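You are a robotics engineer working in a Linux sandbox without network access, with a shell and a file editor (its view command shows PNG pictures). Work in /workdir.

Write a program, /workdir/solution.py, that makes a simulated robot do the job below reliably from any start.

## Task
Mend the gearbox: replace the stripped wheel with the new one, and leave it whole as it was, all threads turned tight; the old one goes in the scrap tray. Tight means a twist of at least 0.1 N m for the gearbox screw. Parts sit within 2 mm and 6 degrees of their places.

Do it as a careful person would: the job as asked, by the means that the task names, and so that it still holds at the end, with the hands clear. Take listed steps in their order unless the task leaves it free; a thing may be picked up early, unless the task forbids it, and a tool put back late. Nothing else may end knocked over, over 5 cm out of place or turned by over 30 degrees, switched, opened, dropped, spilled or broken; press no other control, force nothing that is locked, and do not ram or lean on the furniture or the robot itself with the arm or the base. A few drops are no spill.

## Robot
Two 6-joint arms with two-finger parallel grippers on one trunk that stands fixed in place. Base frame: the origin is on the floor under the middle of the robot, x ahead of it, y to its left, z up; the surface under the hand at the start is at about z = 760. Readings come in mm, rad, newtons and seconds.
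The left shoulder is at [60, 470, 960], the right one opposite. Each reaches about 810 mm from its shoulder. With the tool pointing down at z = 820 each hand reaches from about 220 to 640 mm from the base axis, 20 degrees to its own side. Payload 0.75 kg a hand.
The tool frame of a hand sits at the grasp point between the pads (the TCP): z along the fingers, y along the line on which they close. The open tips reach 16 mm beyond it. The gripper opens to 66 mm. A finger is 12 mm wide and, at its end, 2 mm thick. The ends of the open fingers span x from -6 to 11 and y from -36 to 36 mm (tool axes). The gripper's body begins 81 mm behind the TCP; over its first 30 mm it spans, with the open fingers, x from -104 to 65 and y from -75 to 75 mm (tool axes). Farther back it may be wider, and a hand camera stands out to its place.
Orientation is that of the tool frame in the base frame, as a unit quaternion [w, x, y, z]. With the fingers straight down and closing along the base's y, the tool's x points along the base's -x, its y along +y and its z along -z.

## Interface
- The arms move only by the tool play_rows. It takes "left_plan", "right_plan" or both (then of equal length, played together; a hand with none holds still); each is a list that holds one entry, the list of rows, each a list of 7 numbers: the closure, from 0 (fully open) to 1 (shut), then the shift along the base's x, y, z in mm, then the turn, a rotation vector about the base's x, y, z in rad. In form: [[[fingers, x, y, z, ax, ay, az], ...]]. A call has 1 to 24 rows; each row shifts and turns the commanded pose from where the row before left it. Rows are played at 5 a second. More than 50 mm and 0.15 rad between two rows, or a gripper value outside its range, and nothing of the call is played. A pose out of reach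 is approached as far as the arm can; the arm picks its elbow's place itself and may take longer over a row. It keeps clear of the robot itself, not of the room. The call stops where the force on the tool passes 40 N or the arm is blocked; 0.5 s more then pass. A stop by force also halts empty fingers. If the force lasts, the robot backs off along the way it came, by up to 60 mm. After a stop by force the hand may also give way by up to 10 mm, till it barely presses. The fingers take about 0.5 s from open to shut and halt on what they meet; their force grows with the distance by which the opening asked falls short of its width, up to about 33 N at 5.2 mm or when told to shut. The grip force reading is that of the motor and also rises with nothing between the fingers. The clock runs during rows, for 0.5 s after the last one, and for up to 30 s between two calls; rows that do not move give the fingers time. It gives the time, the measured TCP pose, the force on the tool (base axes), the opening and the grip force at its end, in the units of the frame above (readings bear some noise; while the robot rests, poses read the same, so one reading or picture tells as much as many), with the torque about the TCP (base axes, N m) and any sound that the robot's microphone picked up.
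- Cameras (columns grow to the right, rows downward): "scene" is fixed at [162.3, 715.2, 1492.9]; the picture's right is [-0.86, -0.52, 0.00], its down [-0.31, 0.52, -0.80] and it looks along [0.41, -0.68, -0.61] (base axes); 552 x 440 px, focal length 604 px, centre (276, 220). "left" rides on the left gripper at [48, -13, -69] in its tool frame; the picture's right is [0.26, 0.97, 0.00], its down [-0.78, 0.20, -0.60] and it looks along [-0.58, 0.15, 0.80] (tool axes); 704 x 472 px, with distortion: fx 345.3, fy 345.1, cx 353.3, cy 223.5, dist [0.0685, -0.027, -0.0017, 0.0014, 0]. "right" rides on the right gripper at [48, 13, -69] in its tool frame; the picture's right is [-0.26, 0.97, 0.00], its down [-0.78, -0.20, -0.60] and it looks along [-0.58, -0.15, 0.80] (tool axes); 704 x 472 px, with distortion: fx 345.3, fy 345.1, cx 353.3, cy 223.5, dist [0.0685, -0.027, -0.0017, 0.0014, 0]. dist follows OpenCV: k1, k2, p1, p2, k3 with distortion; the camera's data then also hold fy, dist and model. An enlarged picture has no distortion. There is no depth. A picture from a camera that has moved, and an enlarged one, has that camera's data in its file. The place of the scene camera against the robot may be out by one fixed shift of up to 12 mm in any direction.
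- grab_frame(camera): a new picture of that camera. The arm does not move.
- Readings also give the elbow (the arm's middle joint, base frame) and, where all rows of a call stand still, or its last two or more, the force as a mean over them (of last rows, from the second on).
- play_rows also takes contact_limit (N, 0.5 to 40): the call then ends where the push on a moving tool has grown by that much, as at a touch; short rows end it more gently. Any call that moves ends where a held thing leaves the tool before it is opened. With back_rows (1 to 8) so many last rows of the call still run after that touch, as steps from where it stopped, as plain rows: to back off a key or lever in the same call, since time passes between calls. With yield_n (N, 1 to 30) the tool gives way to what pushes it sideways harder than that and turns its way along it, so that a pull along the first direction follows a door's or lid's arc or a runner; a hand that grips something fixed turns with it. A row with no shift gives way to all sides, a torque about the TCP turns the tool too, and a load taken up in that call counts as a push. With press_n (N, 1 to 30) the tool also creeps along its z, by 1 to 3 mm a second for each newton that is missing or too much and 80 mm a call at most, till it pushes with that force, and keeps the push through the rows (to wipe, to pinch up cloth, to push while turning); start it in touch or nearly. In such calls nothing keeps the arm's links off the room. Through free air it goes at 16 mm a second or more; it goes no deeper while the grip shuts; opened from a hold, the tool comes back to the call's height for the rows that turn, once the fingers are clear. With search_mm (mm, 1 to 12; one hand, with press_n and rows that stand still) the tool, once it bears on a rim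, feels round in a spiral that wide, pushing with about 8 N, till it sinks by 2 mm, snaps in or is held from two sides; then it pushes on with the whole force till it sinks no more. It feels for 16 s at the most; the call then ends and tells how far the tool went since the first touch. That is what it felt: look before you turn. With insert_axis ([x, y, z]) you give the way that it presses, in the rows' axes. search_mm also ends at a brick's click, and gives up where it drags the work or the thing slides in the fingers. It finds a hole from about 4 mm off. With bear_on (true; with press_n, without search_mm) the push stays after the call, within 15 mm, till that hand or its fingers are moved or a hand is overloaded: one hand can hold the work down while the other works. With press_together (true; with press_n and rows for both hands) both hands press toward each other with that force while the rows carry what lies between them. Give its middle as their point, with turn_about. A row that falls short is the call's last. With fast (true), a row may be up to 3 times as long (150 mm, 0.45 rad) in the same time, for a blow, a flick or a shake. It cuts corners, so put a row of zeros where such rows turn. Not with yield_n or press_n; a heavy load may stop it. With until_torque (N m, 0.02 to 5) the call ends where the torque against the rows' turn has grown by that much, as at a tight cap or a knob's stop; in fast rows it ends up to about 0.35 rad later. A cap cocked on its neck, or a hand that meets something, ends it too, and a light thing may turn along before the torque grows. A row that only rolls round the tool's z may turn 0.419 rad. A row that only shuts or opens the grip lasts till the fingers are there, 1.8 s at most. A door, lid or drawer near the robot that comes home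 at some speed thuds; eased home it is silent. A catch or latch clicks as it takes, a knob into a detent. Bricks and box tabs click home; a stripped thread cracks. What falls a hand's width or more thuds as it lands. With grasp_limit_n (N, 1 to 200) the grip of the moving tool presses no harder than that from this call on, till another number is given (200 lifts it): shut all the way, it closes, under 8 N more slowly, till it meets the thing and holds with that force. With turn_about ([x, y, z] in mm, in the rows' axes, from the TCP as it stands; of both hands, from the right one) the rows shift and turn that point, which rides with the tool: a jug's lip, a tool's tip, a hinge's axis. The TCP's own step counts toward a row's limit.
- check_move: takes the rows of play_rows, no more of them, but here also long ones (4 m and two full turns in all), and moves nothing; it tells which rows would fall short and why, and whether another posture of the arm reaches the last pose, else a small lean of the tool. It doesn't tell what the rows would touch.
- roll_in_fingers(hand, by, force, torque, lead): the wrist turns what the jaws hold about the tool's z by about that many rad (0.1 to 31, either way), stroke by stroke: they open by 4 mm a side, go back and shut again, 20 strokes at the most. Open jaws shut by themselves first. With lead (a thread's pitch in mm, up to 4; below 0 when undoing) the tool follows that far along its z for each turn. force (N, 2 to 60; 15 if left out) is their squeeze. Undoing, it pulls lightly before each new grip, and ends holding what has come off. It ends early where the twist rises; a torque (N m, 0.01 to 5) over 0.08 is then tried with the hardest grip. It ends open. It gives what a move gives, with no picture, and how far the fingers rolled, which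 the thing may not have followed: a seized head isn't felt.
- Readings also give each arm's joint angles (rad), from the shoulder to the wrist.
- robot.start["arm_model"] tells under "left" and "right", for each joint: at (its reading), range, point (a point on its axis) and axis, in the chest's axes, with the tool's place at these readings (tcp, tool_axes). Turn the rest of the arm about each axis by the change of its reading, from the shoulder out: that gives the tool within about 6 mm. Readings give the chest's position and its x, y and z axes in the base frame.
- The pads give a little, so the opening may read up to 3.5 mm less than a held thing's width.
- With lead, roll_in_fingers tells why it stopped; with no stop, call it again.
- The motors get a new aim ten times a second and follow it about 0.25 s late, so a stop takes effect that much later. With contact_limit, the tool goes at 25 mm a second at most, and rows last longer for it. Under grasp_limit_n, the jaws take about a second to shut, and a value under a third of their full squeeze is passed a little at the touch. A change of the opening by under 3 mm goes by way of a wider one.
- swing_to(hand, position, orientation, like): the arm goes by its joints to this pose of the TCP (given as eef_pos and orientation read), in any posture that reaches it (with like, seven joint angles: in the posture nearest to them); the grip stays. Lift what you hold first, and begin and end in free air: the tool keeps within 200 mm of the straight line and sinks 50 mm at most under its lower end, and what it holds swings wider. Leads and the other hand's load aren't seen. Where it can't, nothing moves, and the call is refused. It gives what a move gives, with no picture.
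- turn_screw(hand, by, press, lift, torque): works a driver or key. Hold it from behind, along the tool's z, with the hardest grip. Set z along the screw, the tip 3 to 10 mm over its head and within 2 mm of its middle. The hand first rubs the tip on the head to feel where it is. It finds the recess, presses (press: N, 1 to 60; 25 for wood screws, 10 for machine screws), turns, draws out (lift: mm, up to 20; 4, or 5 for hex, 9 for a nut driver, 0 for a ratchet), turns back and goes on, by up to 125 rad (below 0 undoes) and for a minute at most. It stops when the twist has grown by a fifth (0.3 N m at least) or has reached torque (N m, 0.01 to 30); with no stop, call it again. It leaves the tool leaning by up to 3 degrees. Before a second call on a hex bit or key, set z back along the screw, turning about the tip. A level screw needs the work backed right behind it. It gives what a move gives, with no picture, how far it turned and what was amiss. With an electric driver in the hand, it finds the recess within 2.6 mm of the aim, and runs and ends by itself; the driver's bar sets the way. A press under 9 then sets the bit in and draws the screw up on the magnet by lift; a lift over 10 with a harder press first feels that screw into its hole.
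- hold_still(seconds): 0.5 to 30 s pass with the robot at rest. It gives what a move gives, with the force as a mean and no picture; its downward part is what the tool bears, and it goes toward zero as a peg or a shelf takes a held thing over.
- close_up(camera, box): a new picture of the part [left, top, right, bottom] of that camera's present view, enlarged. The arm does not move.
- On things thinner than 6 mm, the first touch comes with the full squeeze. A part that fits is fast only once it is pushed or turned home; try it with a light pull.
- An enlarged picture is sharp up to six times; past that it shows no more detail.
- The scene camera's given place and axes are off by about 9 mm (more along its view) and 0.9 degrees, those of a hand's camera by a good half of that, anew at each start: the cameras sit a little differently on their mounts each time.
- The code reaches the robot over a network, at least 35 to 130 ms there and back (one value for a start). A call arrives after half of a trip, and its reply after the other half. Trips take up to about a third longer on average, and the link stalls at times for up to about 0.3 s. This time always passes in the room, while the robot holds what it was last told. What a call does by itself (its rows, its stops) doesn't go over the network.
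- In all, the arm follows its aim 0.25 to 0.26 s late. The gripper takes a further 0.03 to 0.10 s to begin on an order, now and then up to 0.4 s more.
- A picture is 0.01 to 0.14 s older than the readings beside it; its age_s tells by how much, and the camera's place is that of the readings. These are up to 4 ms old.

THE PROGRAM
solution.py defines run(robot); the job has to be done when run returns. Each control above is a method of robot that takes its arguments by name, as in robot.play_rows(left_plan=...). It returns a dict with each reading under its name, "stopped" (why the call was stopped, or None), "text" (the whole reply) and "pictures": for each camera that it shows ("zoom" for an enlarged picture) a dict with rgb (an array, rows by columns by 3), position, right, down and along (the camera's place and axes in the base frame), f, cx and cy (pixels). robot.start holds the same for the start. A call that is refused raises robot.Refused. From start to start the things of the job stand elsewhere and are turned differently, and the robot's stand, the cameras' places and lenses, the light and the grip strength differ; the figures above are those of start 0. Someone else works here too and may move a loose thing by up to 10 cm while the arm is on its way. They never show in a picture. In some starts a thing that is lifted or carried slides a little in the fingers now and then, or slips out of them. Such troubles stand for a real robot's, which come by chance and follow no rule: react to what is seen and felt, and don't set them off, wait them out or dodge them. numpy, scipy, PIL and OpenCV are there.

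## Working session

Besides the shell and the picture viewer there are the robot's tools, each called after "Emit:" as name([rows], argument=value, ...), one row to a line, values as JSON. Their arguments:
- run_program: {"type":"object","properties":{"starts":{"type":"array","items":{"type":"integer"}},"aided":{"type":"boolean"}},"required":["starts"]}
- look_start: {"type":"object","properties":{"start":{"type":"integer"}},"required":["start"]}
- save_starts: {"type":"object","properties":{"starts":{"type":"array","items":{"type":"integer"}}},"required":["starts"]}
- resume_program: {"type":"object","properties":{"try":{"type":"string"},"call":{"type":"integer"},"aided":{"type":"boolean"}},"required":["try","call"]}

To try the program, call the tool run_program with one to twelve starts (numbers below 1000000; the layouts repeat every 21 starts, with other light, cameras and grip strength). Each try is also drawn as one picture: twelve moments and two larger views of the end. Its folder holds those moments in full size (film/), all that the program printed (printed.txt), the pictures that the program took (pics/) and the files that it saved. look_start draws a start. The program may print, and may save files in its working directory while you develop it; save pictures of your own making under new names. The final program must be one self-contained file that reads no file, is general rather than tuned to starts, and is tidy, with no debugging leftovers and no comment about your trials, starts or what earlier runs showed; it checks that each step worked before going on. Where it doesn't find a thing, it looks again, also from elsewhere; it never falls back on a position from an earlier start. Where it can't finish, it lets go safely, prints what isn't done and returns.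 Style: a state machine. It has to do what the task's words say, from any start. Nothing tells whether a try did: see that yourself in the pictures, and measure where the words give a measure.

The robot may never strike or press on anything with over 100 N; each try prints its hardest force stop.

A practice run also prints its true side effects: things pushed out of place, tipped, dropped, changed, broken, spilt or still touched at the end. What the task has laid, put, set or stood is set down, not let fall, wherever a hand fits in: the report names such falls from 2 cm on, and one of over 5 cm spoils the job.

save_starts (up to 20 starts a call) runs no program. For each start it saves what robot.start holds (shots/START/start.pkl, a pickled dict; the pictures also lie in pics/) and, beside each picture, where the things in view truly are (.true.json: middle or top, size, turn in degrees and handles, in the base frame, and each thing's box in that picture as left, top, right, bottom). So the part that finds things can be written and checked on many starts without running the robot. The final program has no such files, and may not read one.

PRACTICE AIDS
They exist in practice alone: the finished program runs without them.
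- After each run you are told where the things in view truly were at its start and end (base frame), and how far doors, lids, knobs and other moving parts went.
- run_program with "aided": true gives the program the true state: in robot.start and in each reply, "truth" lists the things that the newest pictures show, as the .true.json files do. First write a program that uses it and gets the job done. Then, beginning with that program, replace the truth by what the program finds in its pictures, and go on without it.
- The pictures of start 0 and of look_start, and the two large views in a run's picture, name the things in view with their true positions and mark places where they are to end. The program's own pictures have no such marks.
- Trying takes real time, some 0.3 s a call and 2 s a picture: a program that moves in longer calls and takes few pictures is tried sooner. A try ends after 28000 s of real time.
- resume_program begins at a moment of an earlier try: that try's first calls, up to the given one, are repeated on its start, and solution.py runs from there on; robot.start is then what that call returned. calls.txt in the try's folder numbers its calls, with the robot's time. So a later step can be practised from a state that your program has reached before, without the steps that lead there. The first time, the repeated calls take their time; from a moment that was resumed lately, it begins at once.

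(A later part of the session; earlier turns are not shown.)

```bash
cd /workdir; ls; wc -l src/*.py lib.py; cat solution.py; cat build.sh; cat dv.sh
```

```text
__pycache__
an1.py
an2.py
an3.py
an5.py
an6.py
ba0.py
ba1.py
ba2.py
ba3.pkl
ba3.py
ba4.pkl
ba4.py
build.sh
cmdq.py
dev.py
dev_chaos.py
dev_full.py
dv.sh
ed.py
exp_parts.py
fing0.py
fing1.py
fr1.py
fr2.py
fr3.py
geo.py
harness.py
harness_old.py
kin.py
kin1.py
lab0.py
lib.py
m1.py
m10.py
m11.py
m12.py
m13.py
m14.py
m15.py
m16.py
m2.py
m3.py
m4.py
m5.py
m6.py
m7.py
m8.py
m9.py
meas.py
mont.py
pics
poses0.pkl
poses1.pkl
r2.py
reach.py
runs
shots
solution.py
src
src_old
src_old2
src_old3
src_old4
st.py
start0
t1.py
t2.py
t3.py
t4.py
v
viz.py
    85 src/a_geometry.py
   302 src/b_vision.py
   113 src/c_models.py
   384 src/d_arm.py
   160 src/e_screws.py
   397 src/f_job.py
   145 src/g_states.py
  1586 lib.py
  3172 total
import sys,os; sys.path.insert(0,'/workdir')
import harness
from lib import State
N=None
PLAN={65:{},69:{'new wheel':[.72]},
 50:{'cover':[.12,N,N,.62],'thrust ring':[.25,N,N,.6]},
 51:{'cover':[.3,N,N,.8],'new wheel':[.85]},
 52:{'thrust ring':[.12,N,N,.72],'new wheel':[.78]},
 54:{'cover':[.5],'stripped wheel':[.12],'new wheel':[.93]},
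 56:{'thrust ring':[.4],'stripped wheel':[.22],'new wheel':[.68]},
 57:{'stripped wheel':[.35],'thrust ring':[N,.9],'cover':[N,.9]},
 58:{'thrust ring':[.52],'stripped wheel':[.48],'cover':[N,.4]},
 63:{'stripped wheel':[.6],'thrust ring':[N,.8],'cover':[N,.7]},
 64:{'cover':[.2],'stripped wheel':[.72],'new wheel':[.6]},
 67:{'cover':[.4],'stripped wheel':[.86],'thrust ring':[N,.55]}}
@harness.guarded
def run(robot):
    n=int(os.getcwd().split('start')[-1]); harness.DROPS=PLAN[n]; harness.MAX_LOOKS=16; harness.MAX_FAIL=9
    if n not in (65,69): harness.STOP_AT=State.DO_UP_SCREWS
    harness.begin(robot).run()
#!/bin/bash
cd /workdir; cat src/[a-z]_*.py > lib.py
#!/bin/bash
# dv.sh run_start pattern-to-drop
cut -c1-${W:-175} /workdir/runs/$1/dev.txt | grep -v 'board .* True' | grep -Ev "${2:-zzzz}"
```

```bash
cd /workdir; cat src/a_geometry.py src/b_vision.py
```

```text
from collections import Counter
from copy import copy
from dataclasses import dataclass
from enum import Enum

import cv2
import numpy as np
from scipy.ndimage import gaussian_filter1d
from scipy.spatial.transform import Rotation

inv = np.linalg.inv
norm = np.linalg.norm
UP = np.array([0.0, 0.0, 1.0])


# ---------------------------------------------------------------- rigid frames

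def frame(place=(0, 0, 0), turn=(0, 0, 0)):
    """4 x 4 frame from a place and a rotation vector."""
    result = np.eye(4)
    result[:3, :3] = cv2.Rodrigues(np.array(turn, float))[0]
    result[:3, 3] = place
    return result


def slanted_frames(numbers):
    """Many frames at once; each row holds the place, a turn about a level axis, and the yaw."""
    frames = np.tile(np.eye(4), (len(numbers), 1, 1))
    slant, yaw = (Rotation.from_rotvec(numbers[:, 3:] * axes) for axes in ((1, 1, 0), (0, 0, 1)))
    frames[:, :3, :3], frames[:, :3, 3] = (slant * yaw).as_matrix(), numbers[:, :3]
    return frames


def turn_of(matrix):
    return Rotation.from_matrix(matrix[:3, :3]).as_rotvec()


def twist(pose):
    return np.r_[pose[:3, 3], turn_of(pose)]


def step_between(start, end):
    """Shift and turn, in the parent's axes, that take one frame to the other."""
    return np.r_[end[:3, 3] - start[:3, 3], turn_of(end[:3, :3] @ start[:3, :3].T)]


def stepped(pose, step):
    result = frame(turn=step[3:]) @ pose
    result[:3, 3] = pose[:3, 3] + step[:3]
    return result


def raised(pose, height):
    return frame((0, 0, height)) @ pose


def carry(pose, points):
    return np.asarray(points, float) @ pose[:3, :3].T + pose[:3, 3]


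def heading(angle):
    return np.array([np.cos(angle), np.sin(angle), 0.0])


def bearing(vector):
    return np.arctan2(vector[1], vector[0])


def yaw_of(pose):
    return bearing(pose[:3, 0])


def tilt_of(pose):
    return np.arccos(min(pose[2, 2], 1))


def wrapped(angle):
    return (angle + np.pi) % (2 * np.pi) - np.pi


def slopes(function, at, step=1e-4):
    """Value and Jacobian of a function."""
    value = function(at)
    return value, np.column_stack([(function(at + step * e) - value) / step for e in np.eye(len(at))])


# ---------------------------------------------------------------- shapes and pictures

# Logarithms of red to green, of green to blue, and of the brightness against the picture's light parts.
COLOURS = {"light": (0, 0, -0.6), "dark": (0, 0, -1.6), "tan": (0.21, 0.37, -1.0), "brass": (0.22, 0.8, -0.8),
           "red": (0.85, 0, -1.2)}


class Shape:
    """Points on the edges of a thing, and the convex solids with which it hides what lies lower.

    A point's contrast is +1 where the thing is brighter than what lies outside the edge, -1 where
    it is darker, 0 where it may be either; the first holds where the edge is seen from outside.
    """

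    def __init__(self):
        self.points, self.along, self.out = np.zeros((3, 0, 3))
        self.contrast = np.zeros((0, 2))
        self.solids = []

    def edge(self, points, along, out, contrast):
        points = np.asarray(points, float)
        self.points = np.vstack([self.points, points])
        self.along = np.vstack([self.along, np.broadcast_to(along, points.shape)])
        self.out = np.vstack([self.out, np.broadcast_to(out, points.shape)])
        self.contrast = np.vstack([self.contrast, np.broadcast_to(contrast, (len(points), 2))])
        return self

    def line(self, start, end, out, contrast, count):
        start, end = np.array(start, float), np.array(end, float)
        share = (np.arange(count)[:, None] + 0.7) / (count + 0.4)
        return self.edge(start + share * (end - start), (end - start) / norm(end - start), out, contrast)

    def circle(self, centre, radius, contrast, count, arc=(0, 2 * np.pi)):
        out = np.array([heading(a) for a in arc[0] + (np.arange(count) + 0.5) / count * (arc[1] - arc[0])])
        return self.edge(centre + radius * out, np.cross(UP, out), out, contrast)

    def rectangle(self, centre, size, contrast, spacing, angle=0.0):
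        for side in range(4):
            out, along = heading(angle + side * np.pi / 2), heading(angle + (side + 1) * np.pi / 2)
            middle, half = centre + out * size[side % 2] / 2, along * (size[1 - side % 2] / 2 - 0.8)
            self.line(middle - half, middle + half, out, contrast, int(2 * norm(half) / spacing) + 1)
        return self

    def solid(self, *points):
        self.solids.append(np.vstack(points))
        return self


def hoop(radius, z):
    return np.array([UP * z + radius * heading(angle) for angle in np.arange(16) * np.pi / 8])


def drum(x, y, bottom, top, radius):
    return np.vstack([hoop(radius, bottom), hoop(radius, top)]) + (x, y, 0)


def box(xs, ys, zs):
    return np.array([(x, y, z) for x in xs for y in ys for z in zs], float)


def edge_directions(rgb):
    """Per pixel, the cosine and sine of twice the direction of the gradient; both fade where there is no edge."""
    image = cv2.GaussianBlur(rgb, None, 1.0)
    gx, gy = (cv2.Sobel(image, -1, k, 1 - k, scale=1 / 8) / (image + 20) for k in (1, 0))
    power = (gx * gx + gy * gy).mean(axis=2) + 0.015 ** 2
    return (gx * gx - gy * gy).mean(axis=2) / power, (2 * gx * gy).mean(axis=2) / power


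class View:
    """A picture, the pose of its camera, and the parts of it that something hides."""

    def __init__(self, picture, pose):
        self.rgb = picture["rgb"].astype(np.float32)
        self.gray = self.rgb.mean(axis=2)
        self.focal = np.array([picture["f"], picture.get("fy", picture["f"])])
        self.centre = np.array([picture["cx"], picture["cy"]]) - 0.5
        self.distortion = picture.get("dist", np.zeros(5))
        self.size = np.array(self.gray.shape[::-1])
        self.pose = pose
        self.hidden = np.zeros(self.gray.shape, np.uint8)

    def pixels(self, local):
        x, y = (local[:, :2] / np.maximum(local[:, 2:], 1)).T
        k1, k2, p1, p2 = self.distortion[:4]
        r2 = np.minimum(x * x + y * y, 2.2)
        gain = 1 + k1 * r2 + k2 * r2 * r2
        bent = np.c_[x * gain + 2 * p1 * x * y + p2 * (r2 + 2 * x * x),
                     y * gain + 2 * p2 * x * y + p1 * (r2 + 2 * y * y)]
        return bent * self.focal + self.centre

    def project(self, points):
        return self.pixels(carry(inv(self.pose), np.reshape(points, (-1, 3))))

    def outline(self, points):
        local = carry(inv(self.pose), points)
        pixels = np.clip(self.pixels(local[local[:, 2] > 3]), -1e4, 1e4)
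        return cv2.convexHull(pixels.astype(np.int32)) if len(pixels) > 2 else None

    def hide(self, solids, pose, margin=4):
        for solid in solids:
            hull = self.outline(carry(pose, solid))
            if hull is not None:
                cv2.fillConvexPoly(self.hidden, hull, 1)
                cv2.polylines(self.hidden, [hull], True, 1, 2 * margin)

    def in_red(self):
        """This view with edges only where red meets another colour."""
        view, (red, green, _) = copy(self), self.rgb.transpose(2, 0, 1)
        view.gray = 255 * np.clip(3 * (red - green) / (red + green + 10), 0, 1)
        return view

    def shows(self, points):
        local = carry(inv(self.pose), points)
        pixels = self.pixels(local)
        inside = (local[:, 2] > 10) & np.all((pixels > 4) & (pixels < self.size - 5), axis=1)
        column, row = np.clip(pixels, 0, self.size - 1).astype(int).T
        return inside & (self.hidden[row, column] == 0)

    def in_sight(self, shape, pose):
        """Which edge points of the shape neither it nor the fingers hide."""
        points = carry(pose, shape.points)
        seen, pixels = self.shows(points), self.project(points)
        for solid in shape.solids:
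            hull = self.outline(carry(pose, solid))
            if hull is not None and len(hull) > 2:
                corners = hull[:, 0].astype(float)
                sides = np.roll(corners, -1, axis=0) - corners
                normals = np.c_[sides[:, 1], -sides[:, 0]] / norm(sides, axis=1)[:, None]
                outside = (pixels @ normals.T - (corners * normals).sum(axis=1)).max(axis=1) > 2
                seen &= outside | (shape.points[:, 2] > solid[:, 2].max() - 0.5)
        return seen

    def from_above(self, centre, half, grid):
        """The picture laid on a level plane (rows along y, columns along x), and where it holds."""
        steps = np.arange(-half, half + grid / 2, grid)
        x, y = np.meshgrid(steps, steps)
        points = np.c_[x.ravel(), y.ravel(), np.zeros(x.size)] + centre
        pixels = self.project(points).astype(np.float32).reshape(*x.shape, 2)
        return cv2.remap(self.rgb, pixels, None, cv2.INTER_LINEAR), self.shows(points).reshape(x.shape)

    def colour_misses(self, rgb, name):
        """How far these values lie from a named colour; most of the picture is grey and serves as the standard."""
        hue, usual = (-np.diff(np.log(values + 5)) for values in (rgb, self.rgb[::4, ::4].reshape(-1, 3)))
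        brightness = np.log((rgb.mean(axis=-1, keepdims=True) + 5) / (np.percentile(self.rgb.mean(axis=2), 90) + 5))
        features = np.concatenate([hue - np.median(usual, axis=0), brightness], axis=-1)
        return norm((features - COLOURS[name]) * (1, 1, 0.2), axis=-1)

    def colour(self, points):
        """The name of the colour at these points."""
        column, row = self.project(points[self.shows(points)]).round().astype(int).T
        if not len(row):
            return None
        return min(COLOURS, key=lambda name: self.colour_misses(np.median(self.rgb[row, column], axis=0), name))

    def votes(self, shape, pose, half, grid):
        """How well the edges agree with the shape at each level shift of its pose (rows along y)."""
        points, out = carry(pose, shape.points) - pose[:3, 3], shape.out @ pose[:3, :3].T
        steps, rim = int(half / grid), int(np.abs(points[:, :2]).max() / grid) + 2
        levels = np.round(points[:, 2] / grid)
        total = np.zeros((2 * steps + 1,) * 2, np.float32)
        for level in np.unique(levels):
            image, valid = self.from_above(pose[:3, 3] + UP * level * grid, (steps + rim) * grid, grid)
            cosine, sine = (valid * layer for layer in edge_directions(image))
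            for point, (x, y, _) in zip(points[levels == level], out[levels == level]):
                column, row = np.round(point[:2] / grid).astype(int) + rim
                window = np.s_[row:row + len(total), column:column + len(total)]
                total += (x * x - y * y) * cosine[window] + 2 * x * y * sine[window]
        return total / len(points)

    def likely_places(self, shape, pose, half, grid, count):
        """The best few poses for a shape within a level square, each with its share of the votes."""
        votes, places = self.votes(shape, pose, half, grid), []
        for _ in range(count):
            _, peak, _, spot = cv2.minMaxLoc(votes)
            places.append((peak, frame(np.r_[(np.array(spot) - len(votes) // 2) * grid, 0]) @ pose))
            cv2.circle(votes, spot, 12, -1, -1)
        return places

    def likeness(self, part, poses, layers):
        """For many poses at once: how well edge directions and colour (the three layers) agree with the part."""
        local = inv(self.pose) @ poses

        def pixels(points):
            return self.pixels((points @ local[:, :3, :3].transpose(0, 2, 1) + local[:, None, :3, 3]).reshape(-1, 3))

        def sampled(spots):
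            column, row = np.clip(spots + 0.5, 0, self.size - 1).astype(int).T
            return layers[row, column].T

        few = slice(None, None, len(part.shape.points) // 40)
        spots = pixels(part.shape.points[few])
        dx, dy = (pixels((part.shape.points + 0.1 * part.shape.along)[few]) - spots).T
        cosine, sine, _ = sampled(spots)
        edges = ((dy * dy - dx * dx) * cosine - 2 * dx * dy * sine) / (dx * dx + dy * dy + 1e-12)
        colour = sampled(pixels(part.face[::2]))[2]
        facing = -(local[:, :3, 2] * local[:, :3, 3]).sum(axis=1) / norm(local[:, :3, 3], axis=1)
        edges, colour = (values.reshape(len(poses), -1).mean(axis=1) for values in (edges, colour))
        return edges * colour * np.clip(3 * facing - 1, 0, 1)

    def likely_slants(self, part, point, half):
        """The best few poses, at any slant and height, for a part within a square: drawn by lot, then bred."""
        colour = np.exp(-(self.colour_misses(cv2.GaussianBlur(self.rgb, None, 1.0), part.colour) / 0.2) ** 2)
        layers = (np.dstack([*edge_directions(self.rgb), colour]) * (self.hidden == 0)[..., None]).astype(np.float32)
        layers[[0, -1]] = layers[:, [0, -1]] = 0
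        random = np.random.default_rng(0)
        lots = random.uniform(-1, 1, (60000, 6)) * [half, half, 30, 0.9, 0.9, np.pi] + [*point[:2], 15, 0, 0, 0]
        lots[:, 2] += part.radius * np.sin(norm(lots[:, 3:5], axis=1))
        for blur, count in ((6, 600), (4, 300), (3, 150), (2, 60)):
            likeness = self.likeness(part, slanted_frames(lots), cv2.GaussianBlur(layers, None, blur))
            best = lots[np.argsort(-likeness)[:count]]
            lots = np.tile(best, (12000 // count, 1))
            lots += random.normal(size=lots.shape) * [0.5, 0.5, 0.8, 0.02, 0.02, 0.05] * blur
        distinct = []
        for lot in best:
            if all(norm((lot - other) * [1, 1, 0.5, 40, 40, 0]) > 8 for other in distinct):
                distinct.append(lot)
        return slanted_frames(np.array(distinct[:8]))

    def edge_offsets(self, shape, pose, chosen, reach):
        """For each chosen edge point: how far off the picture's edge lies, and along which normal."""
        points = carry(pose, shape.points[chosen])
        along, out = shape.along[chosen] @ pose[:3, :3].T, shape.out[chosen] @ pose[:3, :3].T
        pixels = self.project(points)
        tangent = self.project(points + 0.05 * along) - pixels
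        tangent /= norm(tangent, axis=1)[:, None] + 1e-12
        normal = np.c_[tangent[:, 1], -tangent[:, 0]]
        normal *= np.sign(((self.project(points + 0.05 * out) - pixels) * normal).sum(axis=1))[:, None]
        facing = ((self.pose[:3, 3] - points) * out).sum(axis=1) > 0
        contrast = np.where(facing, *shape.contrast[chosen].T)[:, None]
        pitch = max(0.5, reach / 20)
        steps = np.arange(-np.ceil(reach / pitch) - 4, np.ceil(reach / pitch) + 5) * pitch
        across = pixels[:, None] + steps[None, :, None] * normal[:, None]
        profile = sum(cv2.remap(self.gray, (across + side * tangent[:, None]).astype(np.float32), None,
                                cv2.INTER_LINEAR, borderMode=cv2.BORDER_REPLICATE) for side in (-1.2, 0, 1.2))
        fall = -gaussian_filter1d(profile, max(0.8 / pitch, 1), axis=1, order=1) / pitch
        fall = np.where(contrast == 0, np.abs(fall), fall * contrast) / (profile.mean(axis=1)[:, None] + 60)
        before, here, after = fall[:, 2:-4], fall[:, 3:-3], fall[:, 4:-2]
        peaks = np.where((here >= before) & (here > after) & (here > 0.012), np.minimum(here, 0.1), 0)
        best = (peaks * np.exp(-(steps[3:-3] / reach) ** 2)).argmax(axis=1)
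        a, b, c, strength = (v[np.arange(len(best)), best] for v in (before, here, after, peaks))
        offset = steps[3:-3][best] + 0.5 * pitch * (a - c) / np.minimum(a - 2 * b + c, -1e-9)
        return points, normal, np.where(strength > 0, offset, 1e3), np.minimum(strength / 0.04, 1)


WIDE_SEARCH = (24, 16, 10, 6)


class Fit:
    """Lays a shape on the edges in some views.

    The shape is sought about a pose; it may move by spread @ (six unit normal numbers), a shift
    and a turn in the frame of the pivot.
    """

    def __init__(self, views, shape, pose, spread, pivot=None, starts=1, reaches=(8, 5)):
        self.views, self.shape = views, shape
        self.guess, self.spread = pose, np.diag(spread) if np.ndim(spread) == 1 else spread
        self.pivot = pose if pivot is None else pivot
        random = np.random.default_rng(0)
        seeds = [np.zeros(6)] + [random.normal(0, 0.9, 6) for _ in range(starts - 1)]
        tries = [self.descend(seed, reaches) for seed in seeds]
        tries.sort(key=lambda t: -t[0])
        tries = [self.descend(t[1], (min(reaches[-1], 5), 3, 2, 2)) for t in tries[:4]]
        self.score, self.deviation, self.information, self.count, self.share = max(tries, key=lambda t: t[0])
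        self.step = self.spread @ self.deviation
        self.pose = self.moved(self.deviation)

    def moved(self, deviation):
        step = self.spread @ deviation
        return self.pivot @ frame(step[:3], step[3:]) @ inv(self.pivot) @ self.guess

    def misses(self, pose, reach):
        """Distances to the pictures' edges, their weights, and their slopes against a step."""
        rows = [np.zeros((0, 8))]
        for view in self.views:
            chosen = view.in_sight(self.shape, pose)
            if not chosen.any():
                continue
            zoom = np.sqrt(view.focal[0] / 345)
            points, normal, offset, weight = view.edge_offsets(self.shape, pose, chosen, reach * zoom)
            local = carry(inv(view.pose), points)
            pull = np.c_[normal, -(normal * local[:, :2]).sum(axis=1) / local[:, 2]] * view.focal[0] / local[:, 2:]
            pull = pull @ view.pose[:3, :3].T @ self.pivot[:3, :3] / zoom
            rows.append(np.c_[offset / zoom, weight, pull, np.cross(carry(inv(self.pivot), points), pull)])
        rows = np.vstack(rows)
        return rows[:, 0], rows[:, 1], rows[:, 2:]

    def descend(self, deviation, reaches):
        for reach in reaches:
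            offset, weight, slope = self.misses(self.moved(deviation), reach)
            change, scaled, left = np.zeros(6), slope @ self.spread, offset
            for width in (reach / 2, reach / 3, reach / 4, reach / 4):
                near = weight / (1 + (left / width) ** 2) ** 2
                gain = near / (1.5 * width) ** 2
                change = np.linalg.solve(scaled.T * gain @ scaled + np.eye(6), scaled.T * gain @ offset - deviation)
                left = offset - scaled @ change
            deviation = deviation + change
        count = int((np.abs(left) < 1).sum())
        score = near.sum() - 0.25 * len(near) - deviation @ deviation
        return score, deviation, slope.T * gain @ slope, count, count / max(len(left), 1)
```

```bash
cd /workdir; cat src/c_models.py src/d_arm.py
```

```text
# ---------------------------------------------------------------- the kit and the fingers
# Kit frame: origin on the board's face under the gearbox shaft, x across the board, z up.

BOARD_MIDDLE, BOARD_SIZE = np.array([39.8, -19.9, 0.0]), (259.2, 638.6)
BOARD_THICKNESS = 12.0
TRAY_PLACE = np.array([95.0, -270.0, 4.0])
SCREWDRIVER = (-30.0, -252.0)
EAR_BEARING, EAR_RADIUS, EAR_TOP = np.radians(55), 55.0, 42.5
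FIXTURES = [(0, 0, 66), (105, 120, 10), (70, 228, 5)]  # x, y and radius of what stands on the free half of the board
TIP_Z = 16.0
PALM = box((-104, 65), (-75, 75), (-81,))  # the corners of the gripper's body, in the tool frame


def board_shape():
    shape = Shape().rectangle(BOARD_MIDDLE, BOARD_SIZE, (1, -1), 7)
    for y in (-175, -130):
        shape.circle((-45, y, 14.7), 8, (0, 1), 20).circle((-45, y, 14.7), 2.8, (-1, -1), 8)
    shape.circle((105, 120, 11.8), 9, (0, 1), 20)
    for angle in np.radians([185, 100.1]):
        shape.rectangle(54.25 * heading(angle) + 8.6 * UP, (11.5, 15.8), (0, 1), 2.5, angle)
    for x in (15.8, 87.9):
        shape.rectangle((x, -125, 31.8), (10, 29.9), (0, 1), 3)
    shape.rectangle((52.8, -180.2, 31.8), (20.2, 10.2), (0, 1), 3)
    shape.solid([(52 + 30 * np.cos(a), y, 31 + 30 * np.sin(a)) for a in np.arange(16) * np.pi / 8 for y in (-165, -40)])
    shape.solid(drum(0, 0, 0, 42, 46), drum(0, 0, 42, 53, 40)).solid(drum(0, 0, 53, 70, 13))
    for side in (-1, 1):
        shape.solid(drum(*(side * EAR_RADIUS * heading(EAR_BEARING))[:2], 0, 47, 11))
    shape.solid(drum(*SCREWDRIVER, 0, 30, 13), drum(*SCREWDRIVER, 50, 98, 24))
    return shape.solid(box(TRAY_PLACE[0] + np.array([-53, 53]), TRAY_PLACE[1] + np.array([-55, 55]), (0, 26)))


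def finger_shape(gap):
    """The outlines of both fingers as the hand's camera sees them, in the tool frame."""
    shape = Shape()
    for side in (-1, 1):
        mirror, tip = np.array([1, side, 1]), np.array([0, gap / 2, TIP_Z])
        for start, end, out, count in (((9.01, 1.59, 0), (13.04, 11.93, -22), (0, 1, 1), 24),
                                       ((-0.97, 0, 0), (9.01, 0, 0), (0, -1, 0), 16),
                                       ((-0.97, 0, 0), (-15.41, 4, -40), (0, -1, 0), 24)):
            shape.line(mirror * (tip + start), mirror * (tip + end), mirror * out, (-1, -1), count)
    return shape


def finger_solids(gap):
    solids = []
    for side in (-1, 1):
        ys = side * (gap / 2 + np.array([0, 1.6, 3, 24, 52]))
        solids.append(np.vstack([box((-1, 9), ys[:2], (TIP_Z,)), box((-18, 17.5), ys[2:4], (-30,))]))
        solids.append(np.vstack([box((-18, 17.5), ys[2::2], (-25,)), box((-28, 22), ys[2::2], (-50,))]))
    return solids


def housing_shape():
    """The open gearbox, in a frame under its shaft whose x axis points at a screw."""
    shape = Shape().circle(40 * UP, 45.75, (0, 0), 64).circle(40 * UP, 41.8, (0, 0), 48)
    shape.circle(52.2 * UP, 3.4, (0, 0), 12).circle(50 * UP, 5.05, (0, 0), 16)
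    for side in (-1, 1):
        boss = (side * EAR_RADIUS, 0, 39.6)
        shape.circle(boss, 8.8, (0, 0), 12, arc=np.array([-1.2, 1.2]) + (side < 0) * np.pi)
        shape.circle(boss, 2.95, (-1, -1), 12)
    return shape


def cover_shape():
    shape = Shape().circle(18.2 * UP, 39.8, (0, 0), 64).circle(35.3 * UP, 12.3, (0, 0), 24)
    for side in (-1, 1):
        shape.circle(9 * UP, 45.7, (0, 0), 32, arc=np.array([0.2, np.pi - 0.2]) + (side < 0) * np.pi)
        shape.circle((side * EAR_RADIUS, 0, 8.8), 8.8, (0, 0), 20, arc=np.array([-1.9, 1.9]) + (side < 0) * np.pi)
    return shape.solid(drum(0, 0, 9, 18.2, 39.8)).solid(drum(0, 0, 18, 35.3, 14))


def wheel_shape():
    shape = Shape().circle(13.9 * UP, 30.25, (-1, -1), 72).circle(27.5 * UP, 5.3, (-1, -1), 20)
    return shape.circle(27.5 * UP, 11.95, (0, 0), 28).solid(drum(0, 0, 14, 27.5, 12))


def ring_shape():
    shape = Shape().circle(4.5 * UP, 15, (0, 0), 48).circle(4.7 * UP, 5.7, (0, 0), 20)
    return shape.circle(0.4 * UP, 15, (0, 0), 32).solid(drum(0, 0, 0, 4.5, 13.6))


def head_shape():
    """A screw's head, in a frame on its top."""
    return Shape().circle(0 * UP, 4.5, (0, 0), 40).circle(-UP, 5.5, (0, 0), 32).circle(0 * UP, 3.25, (0, 0), 20)


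@dataclass(frozen=True, eq=False)
class Part:
    """A loose thing, in a frame under its middle."""
    name: str
    shape: Shape
    face: np.ndarray  # points at which its colour shows
    colour: str
    radius: float = 0.0
    footprint: tuple = ()  # x and radius of discs that cover it
    height: float = 0.0
    tips: float = 0.0  # how high the fingertips stand when they hold it
    width: float = 0.0  # between the fingers
    seat: float = 0.0  # height of its bottom in the gearbox
    entry: float = 0.0  # how far above the seat it first meets the gearbox
    round: bool = True  # whether its yaw is of no account


BOARD, HOUSING, HEAD = board_shape(), housing_shape(), head_shape()
COVER = Part("cover", cover_shape(), hoop(27, 18), "dark", 46, ((0, 46), (-EAR_RADIUS, 10), (EAR_RADIUS, 10)),
             height=35, tips=21, width=27, seat=34, entry=12, round=False)
RING = Part("thrust ring", ring_shape(), hoop(10.5, 5), "brass", 15, ((0, 22),),
            height=5, tips=-0.5, width=28.5, seat=42, entry=10)
WHEEL = dict(radius=31, footprint=((0, 37),), height=28, tips=15.5, width=22.8, seat=14, entry=38)
OLD_WHEEL = Part("stripped wheel", wheel_shape(), hoop(21, 14), "tan", **WHEEL)
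NEW_WHEEL = Part("new wheel", wheel_shape(), hoop(21, 14), "light", **WHEEL)
TRAY = Part("scrap tray", Shape().rectangle(22 * UP, (104, 109.5), (1, 1), 3), hoop(47, 12), "red", height=22)

# ---------------------------------------------------------------- one arm with its camera

class Trouble(Exception):
    """A step did not work out."""


JOINTS = [0, 1, 3, 4, 5, 6]
TOOL_DOWN = np.diag([-1.0, 1.0, -1.0, 1.0])
FULL_GAP = 66.0
TIP = np.array([4.0, 0.0, TIP_Z])
TRAVEL_HEIGHT = 135.0
DEAD_BAND = np.array([4.5, 13, 10, 4, 3, 5]) * 1e-3
SAG = np.array([1, 19, 9, 0, 1, 1]) * 1e-3
USUAL_LEAD = np.outer([-1, 1], DEAD_BAND) - SAG
SHOULDER, ELBOW, ROLL = 1, 2, 5
FINE = [SHOULDER, 3, 4]  # the joints that make small moves well
EARLY = [0, ELBOW, 3, ROLL]  # the joints that come home before the hand goes down
READING_WEIGHT = (0.0005 / np.array([.15, .15, .15, .001, .001, .001])) ** 2
# What is unknown about an arm: joint offsets, the camera's seat on the hand, the kit's pose.
OFFSETS, MOUNT, KIT = slice(0, 6), slice(6, 12), slice(12, 18)
DOUBT = np.array([.015, .015, .02, .035, .035, .05, 5, 5, 5, .008, .008, .008, 25, 25, 5, .005, .005, .04])
SCATTER = np.array([.3, .3, .3, .002, .002, .002])


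def camera_pose(picture):
    axes = np.column_stack([picture["right"], picture["down"], picture["along"]])
    return frame(picture["position"], turn_of(axes))


class Arm:
    """Moves one hand to poses in the kit frame; pictures of the board teach it where it truly is."""

    def __init__(self, robot, name):
        self.robot, self.name, self.side = robot, name, 1 if name == "left" else -1
        start, model = robot.start, robot.start["arm_model"][name]
        chest = np.array(start["chest position"], float)
        self.zero = np.array(model["at"])[JOINTS]
        self.limits = np.array(model["range"])[JOINTS]
        self.pivots = np.array(model["point"])[JOINTS] + chest
        self.axes = np.array([axis / norm(axis) for axis in np.array(model["axis"])[JOINTS]])
        self.home = frame(np.array(model["tcp"]) + chest, turn_of(np.array(model["tool_axes"]).T))
        self.take(start)
        self.aim, self.opening = self.read, FULL_GAP
        self.first_picture = start["pictures"][name]
        self.given_mount = inv(self.read) @ camera_pose(self.first_picture)
        self.lead = USUAL_LEAD.copy()
        self.forget()

    def forget(self):
        """Drop all that pictures have taught; till the kit is found, its frame is that of the base."""
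        self.rough_kit = np.eye(4)
        self.errors, self.covariance = np.zeros(18), np.diag(DOUBT ** 2)
        self.sightings = []

    # -- kinematics

    def take(self, reply):
        w, x, y, z = reply[self.name + "_orientation"]
        self.reply = reply
        self.read = frame(reply[self.name + "_eef_pos"], Rotation.from_quat([x, y, z, w]).as_rotvec())
        self.gap = reply[self.name + "_finger_gap"]
        coarse = np.array(reply[self.name + "_joint angles"])[JOINTS]
        tool, jacobian = self.forward(coarse)
        weighted = jacobian.T * READING_WEIGHT
        self.joints = coarse + np.linalg.solve(weighted @ jacobian + np.eye(6), weighted @ step_between(tool, self.read))

    def forward(self, joints):
        """The tool's pose as it would be read, and its Jacobian."""
        link, pivots, axes = np.eye(4), [], []
        for pivot, axis, angle in zip(self.pivots, self.axes, joints - self.zero):
            pivots.append(carry(link, pivot))
            axes.append(link[:3, :3] @ axis)
            joint = frame(turn=axis * angle)
            joint[:3, 3] = pivot - joint[:3, :3] @ pivot
            link = link @ joint
        tool = link @ self.home
        return tool, np.c_[np.cross(axes, tool[:3, 3] - np.array(pivots)), axes].T

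    def solve(self, read, joints):
        scale = np.array([1, 1, 1, 200, 200, 200])
        for _ in range(40):
            tool, jacobian = self.forward(joints)
            miss, jacobian = step_between(tool, read) * scale, jacobian * scale[:, None]
            if np.abs(miss).max() < 0.002:
                break
            change = np.linalg.solve(jacobian.T @ jacobian + 4 * np.eye(6), jacobian.T @ miss)
            joints = joints + change * min(1, 0.3 / np.abs(change).max())
            joints[ELBOW] = max(joints[ELBOW], 0.1)
        return joints

    def base(self, errors):
        """The base frame as seen from the kit."""
        return inv(self.rough_kit @ frame(errors[KIT][:3], errors[KIT][3:]))

    def mount(self, errors):
        return self.given_mount @ frame(errors[MOUNT][:3], errors[MOUNT][3:])

    def true_tool(self, joints, errors):
        return self.base(errors) @ self.forward(joints + errors[OFFSETS])[0]

    def true_camera(self, joints, errors):
        return self.true_tool(joints, errors) @ self.mount(errors)

    @property
    def tool(self):
        return self.true_tool(self.joints, self.errors)

    @property
    def shoulder(self):
        return carry(self.base(self.errors), self.pivots[1])

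    def joints_for(self, tool):
        """Joint readings that put the tool at a pose in the kit frame."""
        goal = inv(self.base(self.errors)) @ tool
        outward = bearing(goal[:3, 3] - self.pivots[1])
        swing = wrapped(outward - bearing(self.home[:3, 3] - self.pivots[1])) * self.axes[0, 2]
        roll = wrapped(outward - bearing(goal[:3, 1]) + np.pi / 2) * (self.axes[5] @ self.home[:3, 2])
        guess = np.array([self.zero[0] + swing, 0.7, 1.1, 0.0, 1.3, roll])
        return self.solve(goal, guess) - self.errors[OFFSETS]

    def nudged(self, joints, shift):
        """These joints with the fingertips shifted a little by shoulder and wrist; near full stretch the elbow sticks."""
        slope = slopes(lambda at: carry(self.true_tool(at, self.errors), TIP), joints)[1]
        return joints + np.linalg.solve(slope[:, FINE], shift) @ np.eye(6)[FINE]

    def rolled(self, angle, pivot):
        """Joints that turn the tool about a point in its frame, counter-clockwise from above, and bear down lightly."""
        joints = self.joints.copy()
        joints[ROLL] -= angle * (self.axes[ROLL] @ self.home[:3, 2])
        joints = self.nudged(joints, carry(self.tool - self.true_tool(joints, self.errors), pivot))
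        joints[SHOULDER] = self.joints[SHOULDER] + 0.006
        return joints

    def reaches(self, tool, bend):
        joints = self.joints_for(tool)
        within = np.all((joints > self.limits[:, 0] + 0.11) & (joints < self.limits[:, 1] - 0.11))
        return within and joints[ELBOW] > bend

    def azimuth(self, point):
        return bearing(np.asarray(point) - self.shoulder)

    def distance(self, point):
        return norm((np.asarray(point) - self.shoulder)[:2])

    def least_lean(self, poses_at):
        """The least outward lean of the fingers with which the arm comfortably reaches the poses for that lean."""
        for lean in np.radians(np.arange(10, 46, 2.5)):
            if all(self.reaches(pose, bend=0.8 - 0.5 * lean) for pose in poses_at(lean)):
                return lean
        raise Trouble(f"the {self.name} arm does not reach there")

    # -- motion

    def play(self, steps, gap=None):
        """Command read poses, and finger gaps given as plain numbers, one after the other. Tells why it stopped, if it did."""
        rows, last = [], self.aim
        self.opening = self.opening if gap is None else gap
        for step in steps:
            self.opening, pose = (step, last) if np.isscalar(step) else (self.opening, step)
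            way = step_between(last, pose)
            count = int(max(norm(way[:3]) / 45, norm(way[3:]) / 0.42, norm(np.cross(way[3:], pose[:3, 2])) / 0.14)) + 1
            rows += [[float(np.clip(1 - self.opening / FULL_GAP, 0, 1)), *(way / count).tolist()]] * count
            last = pose
        for first in range(0, len(rows), 24):
            batch = rows[first:first + 24]
            fast = any(norm(row[4:]) > 0.148 for row in batch)
            self.take(self.robot.play_rows(**{self.name + "_plan": [batch]}, fast=fast))
            if self.reply["stopped"]:
                self.aim = self.forward(self.joints + self.lead.mean(axis=0))[0]
                return self.reply["stopped"]
        self.aim = last
        return None

    def trace(self, path, gap=None, learn=0.0):
        """Move along a path of joints; each joint's command leads it by what its friction takes."""
        commands, here, last_way = [], self.joints, np.zeros(6)
        middle, half = self.lead.mean(axis=0), (self.lead[1] - self.lead[0]) / 2
        for joints in path:
            if np.isscalar(joints):
                commands.append(joints)
                continue
            way = np.clip((joints - here) / 0.005, -1, 1)
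            way = np.where((np.abs(way) < 1) & (way * last_way >= 0) & last_way.any(), last_way, way)
            if np.abs(way - last_way).max() > 0.9:
                commands.append(self.forward(here + middle + 0.8 * half * way)[0])
            commands.append(self.forward(joints + middle + half * way)[0])
            here, last_way = joints, way
        stopped = self.play(commands, gap)
        if learn and not stopped and here[ELBOW] > 0.3:
            miss = np.clip(here - self.joints, -0.01, 0.01) * (np.abs(last_way) == 1)
            self.lead += learn * miss * (0.8 + 0.2 * np.outer([-1, 1], last_way))
            self.lead = np.clip(self.lead, USUAL_LEAD - 0.02, USUAL_LEAD + 0.02)
        return stopped

    def swing_to(self, joints):
        """Go to these joints by an absolute order, after which the commanded pose is known exactly."""
        joints = joints + self.lead.mean(axis=0)
        aim = self.forward(joints)[0]
        x, y, z, w = Rotation.from_matrix(aim[:3, :3]).as_quat().tolist()
        try:
            self.take(self.robot.swing_to(hand=self.name, position=aim[:3, 3].tolist(), orientation=[w, x, y, z],
                                          like=np.insert(joints, 2, 0).tolist()))
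        except self.robot.Refused:
            return
        self.aim = aim
        if self.reply["stopped"]:
            self.aim = self.forward(self.joints + self.lead.mean(axis=0))[0]
            raise Trouble(f"the {self.name} arm was stopped: {self.reply['stopped']}")

    def set_gap(self, gap):
        self.play([gap])

    def lifted(self, joints, height):
        """These joints with the shoulder raised till the tool is at least that high."""
        joints = joints.copy()
        for _ in range(4):
            tool = self.true_tool(joints, self.errors)
            joints[SHOULDER] -= max(height - tool[2, 3], 0) / norm((tool[:3, 3] - self.shoulder)[:2])
        return joints

    def travel(self, tool, gap=None, above=0.0):
        """Go to a pose, or a little above it, by way of the free air over the kit."""
        begin, goal, here = self.joints, self.nudged(self.joints_for(tool), UP * above), self.tool
        height = min(TRAVEL_HEIGHT, max(here[2, 3], tool[2, 3] + above) + norm((tool - here)[:2, 3]) / 2)
        count = int(np.abs((goal - begin) * [14, 14, 10, 9, 9, 3]).max()) + 1
        over = [self.lifted(begin + (goal - begin) * k / count, height) for k in range(count + 1)]
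        if here[2, 3] < height - 15:
            self.go(over[:1])
        self.swing_to(self.joints)
        self.go(over[1:] + [goal], gap=gap, learn=0.6)

    def go(self, path, **options):
        stopped = self.trace(path, **options)
        if stopped:
            raise Trouble(f"the {self.name} arm was stopped: {stopped}")

    def glide(self, *tools, **options):
        """Go through these poses in straight lines."""
        self.go([self.joints_for(tool) for tool in tools], **options)

    def miss(self, tool):
        """The way from the fingertips to where they are in that pose."""
        return carry(tool, TIP) - carry(self.tool, TIP)

    def run_up(self, tool, rise):
        """A path that comes straight down on a pose, each joint always from the same side."""
        goal = self.joints_for(tool)
        above = self.nudged(goal, UP * rise)
        aside = above.copy()
        aside[EARLY] -= 0.012
        return [aside, above, goal]

    def is_at(self, tool, within):
        """Whether the fingertips are within so many mm of that pose, along each of the tool's axes."""
        return np.all(np.abs(self.miss(tool) @ tool[:3, :3]) < within)

    def come_down(self, tool, rise, within):
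        """Come down, if need be again and again, till the tool is at a pose; each time the joints' leads improve."""
        back_up, lead = [], self.lead.copy()
        for _ in range(12):
            self.go(back_up + self.run_up(tool, rise), learn=0.4)
            if self.is_at(tool, within):
                return
            if self.miss(tool)[2] < -9:
                break
            back_up = [self.nudged(self.joints, UP * rise)]
        self.lead = lead
        raise Trouble(f"the {self.name} hand does not get down to its place")

    def edge_to(self, tool, press=0.0):
        """The joints for a short last way to a pose; the shoulder goes on by so many mm, to bear on what is there."""
        joints = self.nudged(self.joints, self.miss(tool))
        joints[SHOULDER] += press / self.distance(tool[:3, 3])
        return joints

    def rest_pose(self):
        point = carry(self.base(self.errors), (310, self.side * 340, 1040))
        return hand_pose(point, self.azimuth(point))

    # -- looking

    def picture(self, box_=None):
        if box_ is None:
            return self.robot.grab_frame(camera=self.name)["pictures"][self.name]
        return self.robot.close_up(camera=self.name, box=box_)["pictures"]["zoom"]

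    def view_of(self, picture):
        view = View(picture, self.true_camera(self.joints, self.errors))
        view.hide(finger_solids(self.gap), self.tool)
        return view

    def look(self):
        """A new view, after the board in it has corrected the arm's idea of where it is."""
        view = self.view_of(self.picture())
        self.sight_board(view)
        return view

    def look_closely(self, point, width):
        """An enlarged view of so many pixels' width round a point."""
        whole = View(self.first_picture, self.true_camera(self.joints, self.errors))
        half = whole.size * width / whole.size[0] / 2
        middle = np.clip(whole.project(point)[0], half, whole.size - half)
        return self.view_of(self.picture(np.r_[middle - half, middle + half].astype(int).tolist()))

    def sight_fingers(self, pictures):
        """Find the camera's seat from the open fingers, which stay dark while all else passes by."""
        brightest = dict(pictures[0], rgb=np.max([picture["rgb"] for picture in pictures], axis=0))
        view = View(brightest, self.given_mount)
        fit = Fit([view], finger_shape(FULL_GAP), np.eye(4), DOUBT[MOUNT], pivot=view.pose, starts=60,
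                  reaches=WIDE_SEARCH)
        if fit.share < 0.85:
            return False
        self.learn(None, inv(fit.pose) @ view.pose, fit.information, SCATTER / 3)
        return True

    def sight_board(self, view):
        """Match the board in the present view, and learn from that where the arm is."""
        view.pose = self.true_camera(self.joints, self.errors)
        slope = slopes(lambda errors: twist(inv(view.pose) @ self.true_camera(self.joints, errors)), self.errors)[1]
        spread = np.linalg.cholesky(slope @ self.covariance @ slope.T + np.diag((2 * SCATTER) ** 2))
        doubt = norm(spread[:3]) + 300 * norm(spread[3:])
        starts = int(np.clip(5 * doubt - 20, 1, 200))
        fit = Fit([view], BOARD, np.eye(4), spread, pivot=view.pose, starts=starts,
                  reaches=WIDE_SEARCH if starts > 1 else (8, 5))
        if fit.count < 30 or fit.share < 0.5 or norm(fit.deviation) > 5.5:
            return False
        self.learn(self.joints, inv(fit.pose) @ view.pose, fit.information, SCATTER)
        view.pose = self.true_camera(self.joints, self.errors)
        return True

    def learn(self, joints, camera, information, scatter):
        """Add a measured camera pose (on the hand, if there are no joints) and refit the arm's errors."""
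        root = inv(np.linalg.cholesky(inv(information + 1e-6 * np.eye(6)) + np.diag(scatter ** 2)))
        self.sightings.append((joints, inv(camera), root))

        def misses(errors):
            return np.concatenate([errors / DOUBT] + [
                root @ twist(back @ (self.mount(errors) if at is None else self.true_camera(at, errors)))
                for at, back, root in self.sightings])

        for _ in range(2):
            miss, slope = slopes(misses, self.errors)
            self.covariance = inv(slope.T @ slope)
            self.errors = self.errors - self.covariance @ slope.T @ miss


def hand_pose(point, azimuth, lean=0.0, roll=0.0, grip=(0, 0, 0)):
    """The tool pose with its point `grip` at `point`, the fingers leaning out along the azimuth."""
    leaning = frame(point, UP * azimuth) @ frame(turn=(0, -lean, 0))
    return leaning @ frame(turn=UP * roll) @ TOOL_DOWN @ frame(-np.array(grip, float))


def grasp_pose(point, azimuth, lean):
    """The tool pose that holds a thing upright over a point, the fingertips' lower corner level with it."""
    x = 2.5 + 8 * max(lean, -0.1)
    lowest = max((corner - x) * np.sin(lean) for corner in (-1, 9))
    return hand_pose(point + UP * lowest, azimuth, lean, grip=(x, 0, TIP_Z))


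def find_board(views, height):
    """The kit's rough pose in the base frame: a grey plate on the light table, a red tray in its corner."""
    grid, middle, reach = 6.0, np.array([430.0, 0.0, height]), 64
    plate, red = 0, 0
    for view in views:
        image, valid = view.from_above(middle, 720, grid)
        gray = image.mean(axis=2) / np.percentile(view.gray, 90)
        is_red = image[..., 0] > 1.8 * image[..., 1] + 10
        plate = plate + valid * np.where(gray < 0.6, 1.0, -1.0) * (gray > 0.1)
        red = red + valid * is_red * 1.0
    y, x = np.mgrid[-reach:reach + 1, -reach:reach + 1] * grid
    best = (-np.inf, None)
    for yaw in np.arange(90) * np.pi / 45:
        local = np.stack([x, y, 0 * x], axis=2) @ frame(turn=UP * yaw)[:3, :3]
        beyond = (np.abs(local[..., :2]) - np.array(BOARD_SIZE) / 2).max(axis=2)
        tray = np.abs(local + BOARD_MIDDLE - TRAY_PLACE)[..., :2].max(axis=2) < 60
        layers = ((plate, np.where(beyond < 0, 1.0, -1.0 * (beyond < 40))), (red, 4.0 * tray))
        score = sum(cv2.matchTemplate(a.astype(np.float32), b.astype(np.float32), cv2.TM_CCORR) for a, b in layers)
        _, peak, _, (column, row) = cv2.minMaxLoc(score)
        if peak > best[0]:
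            centre = middle + [(column + reach) * grid - 720, (row + reach) * grid - 720, 0]
            best = (peak, frame(centre, UP * yaw) @ frame(-BOARD_MIDDLE))
    return best[1]
```

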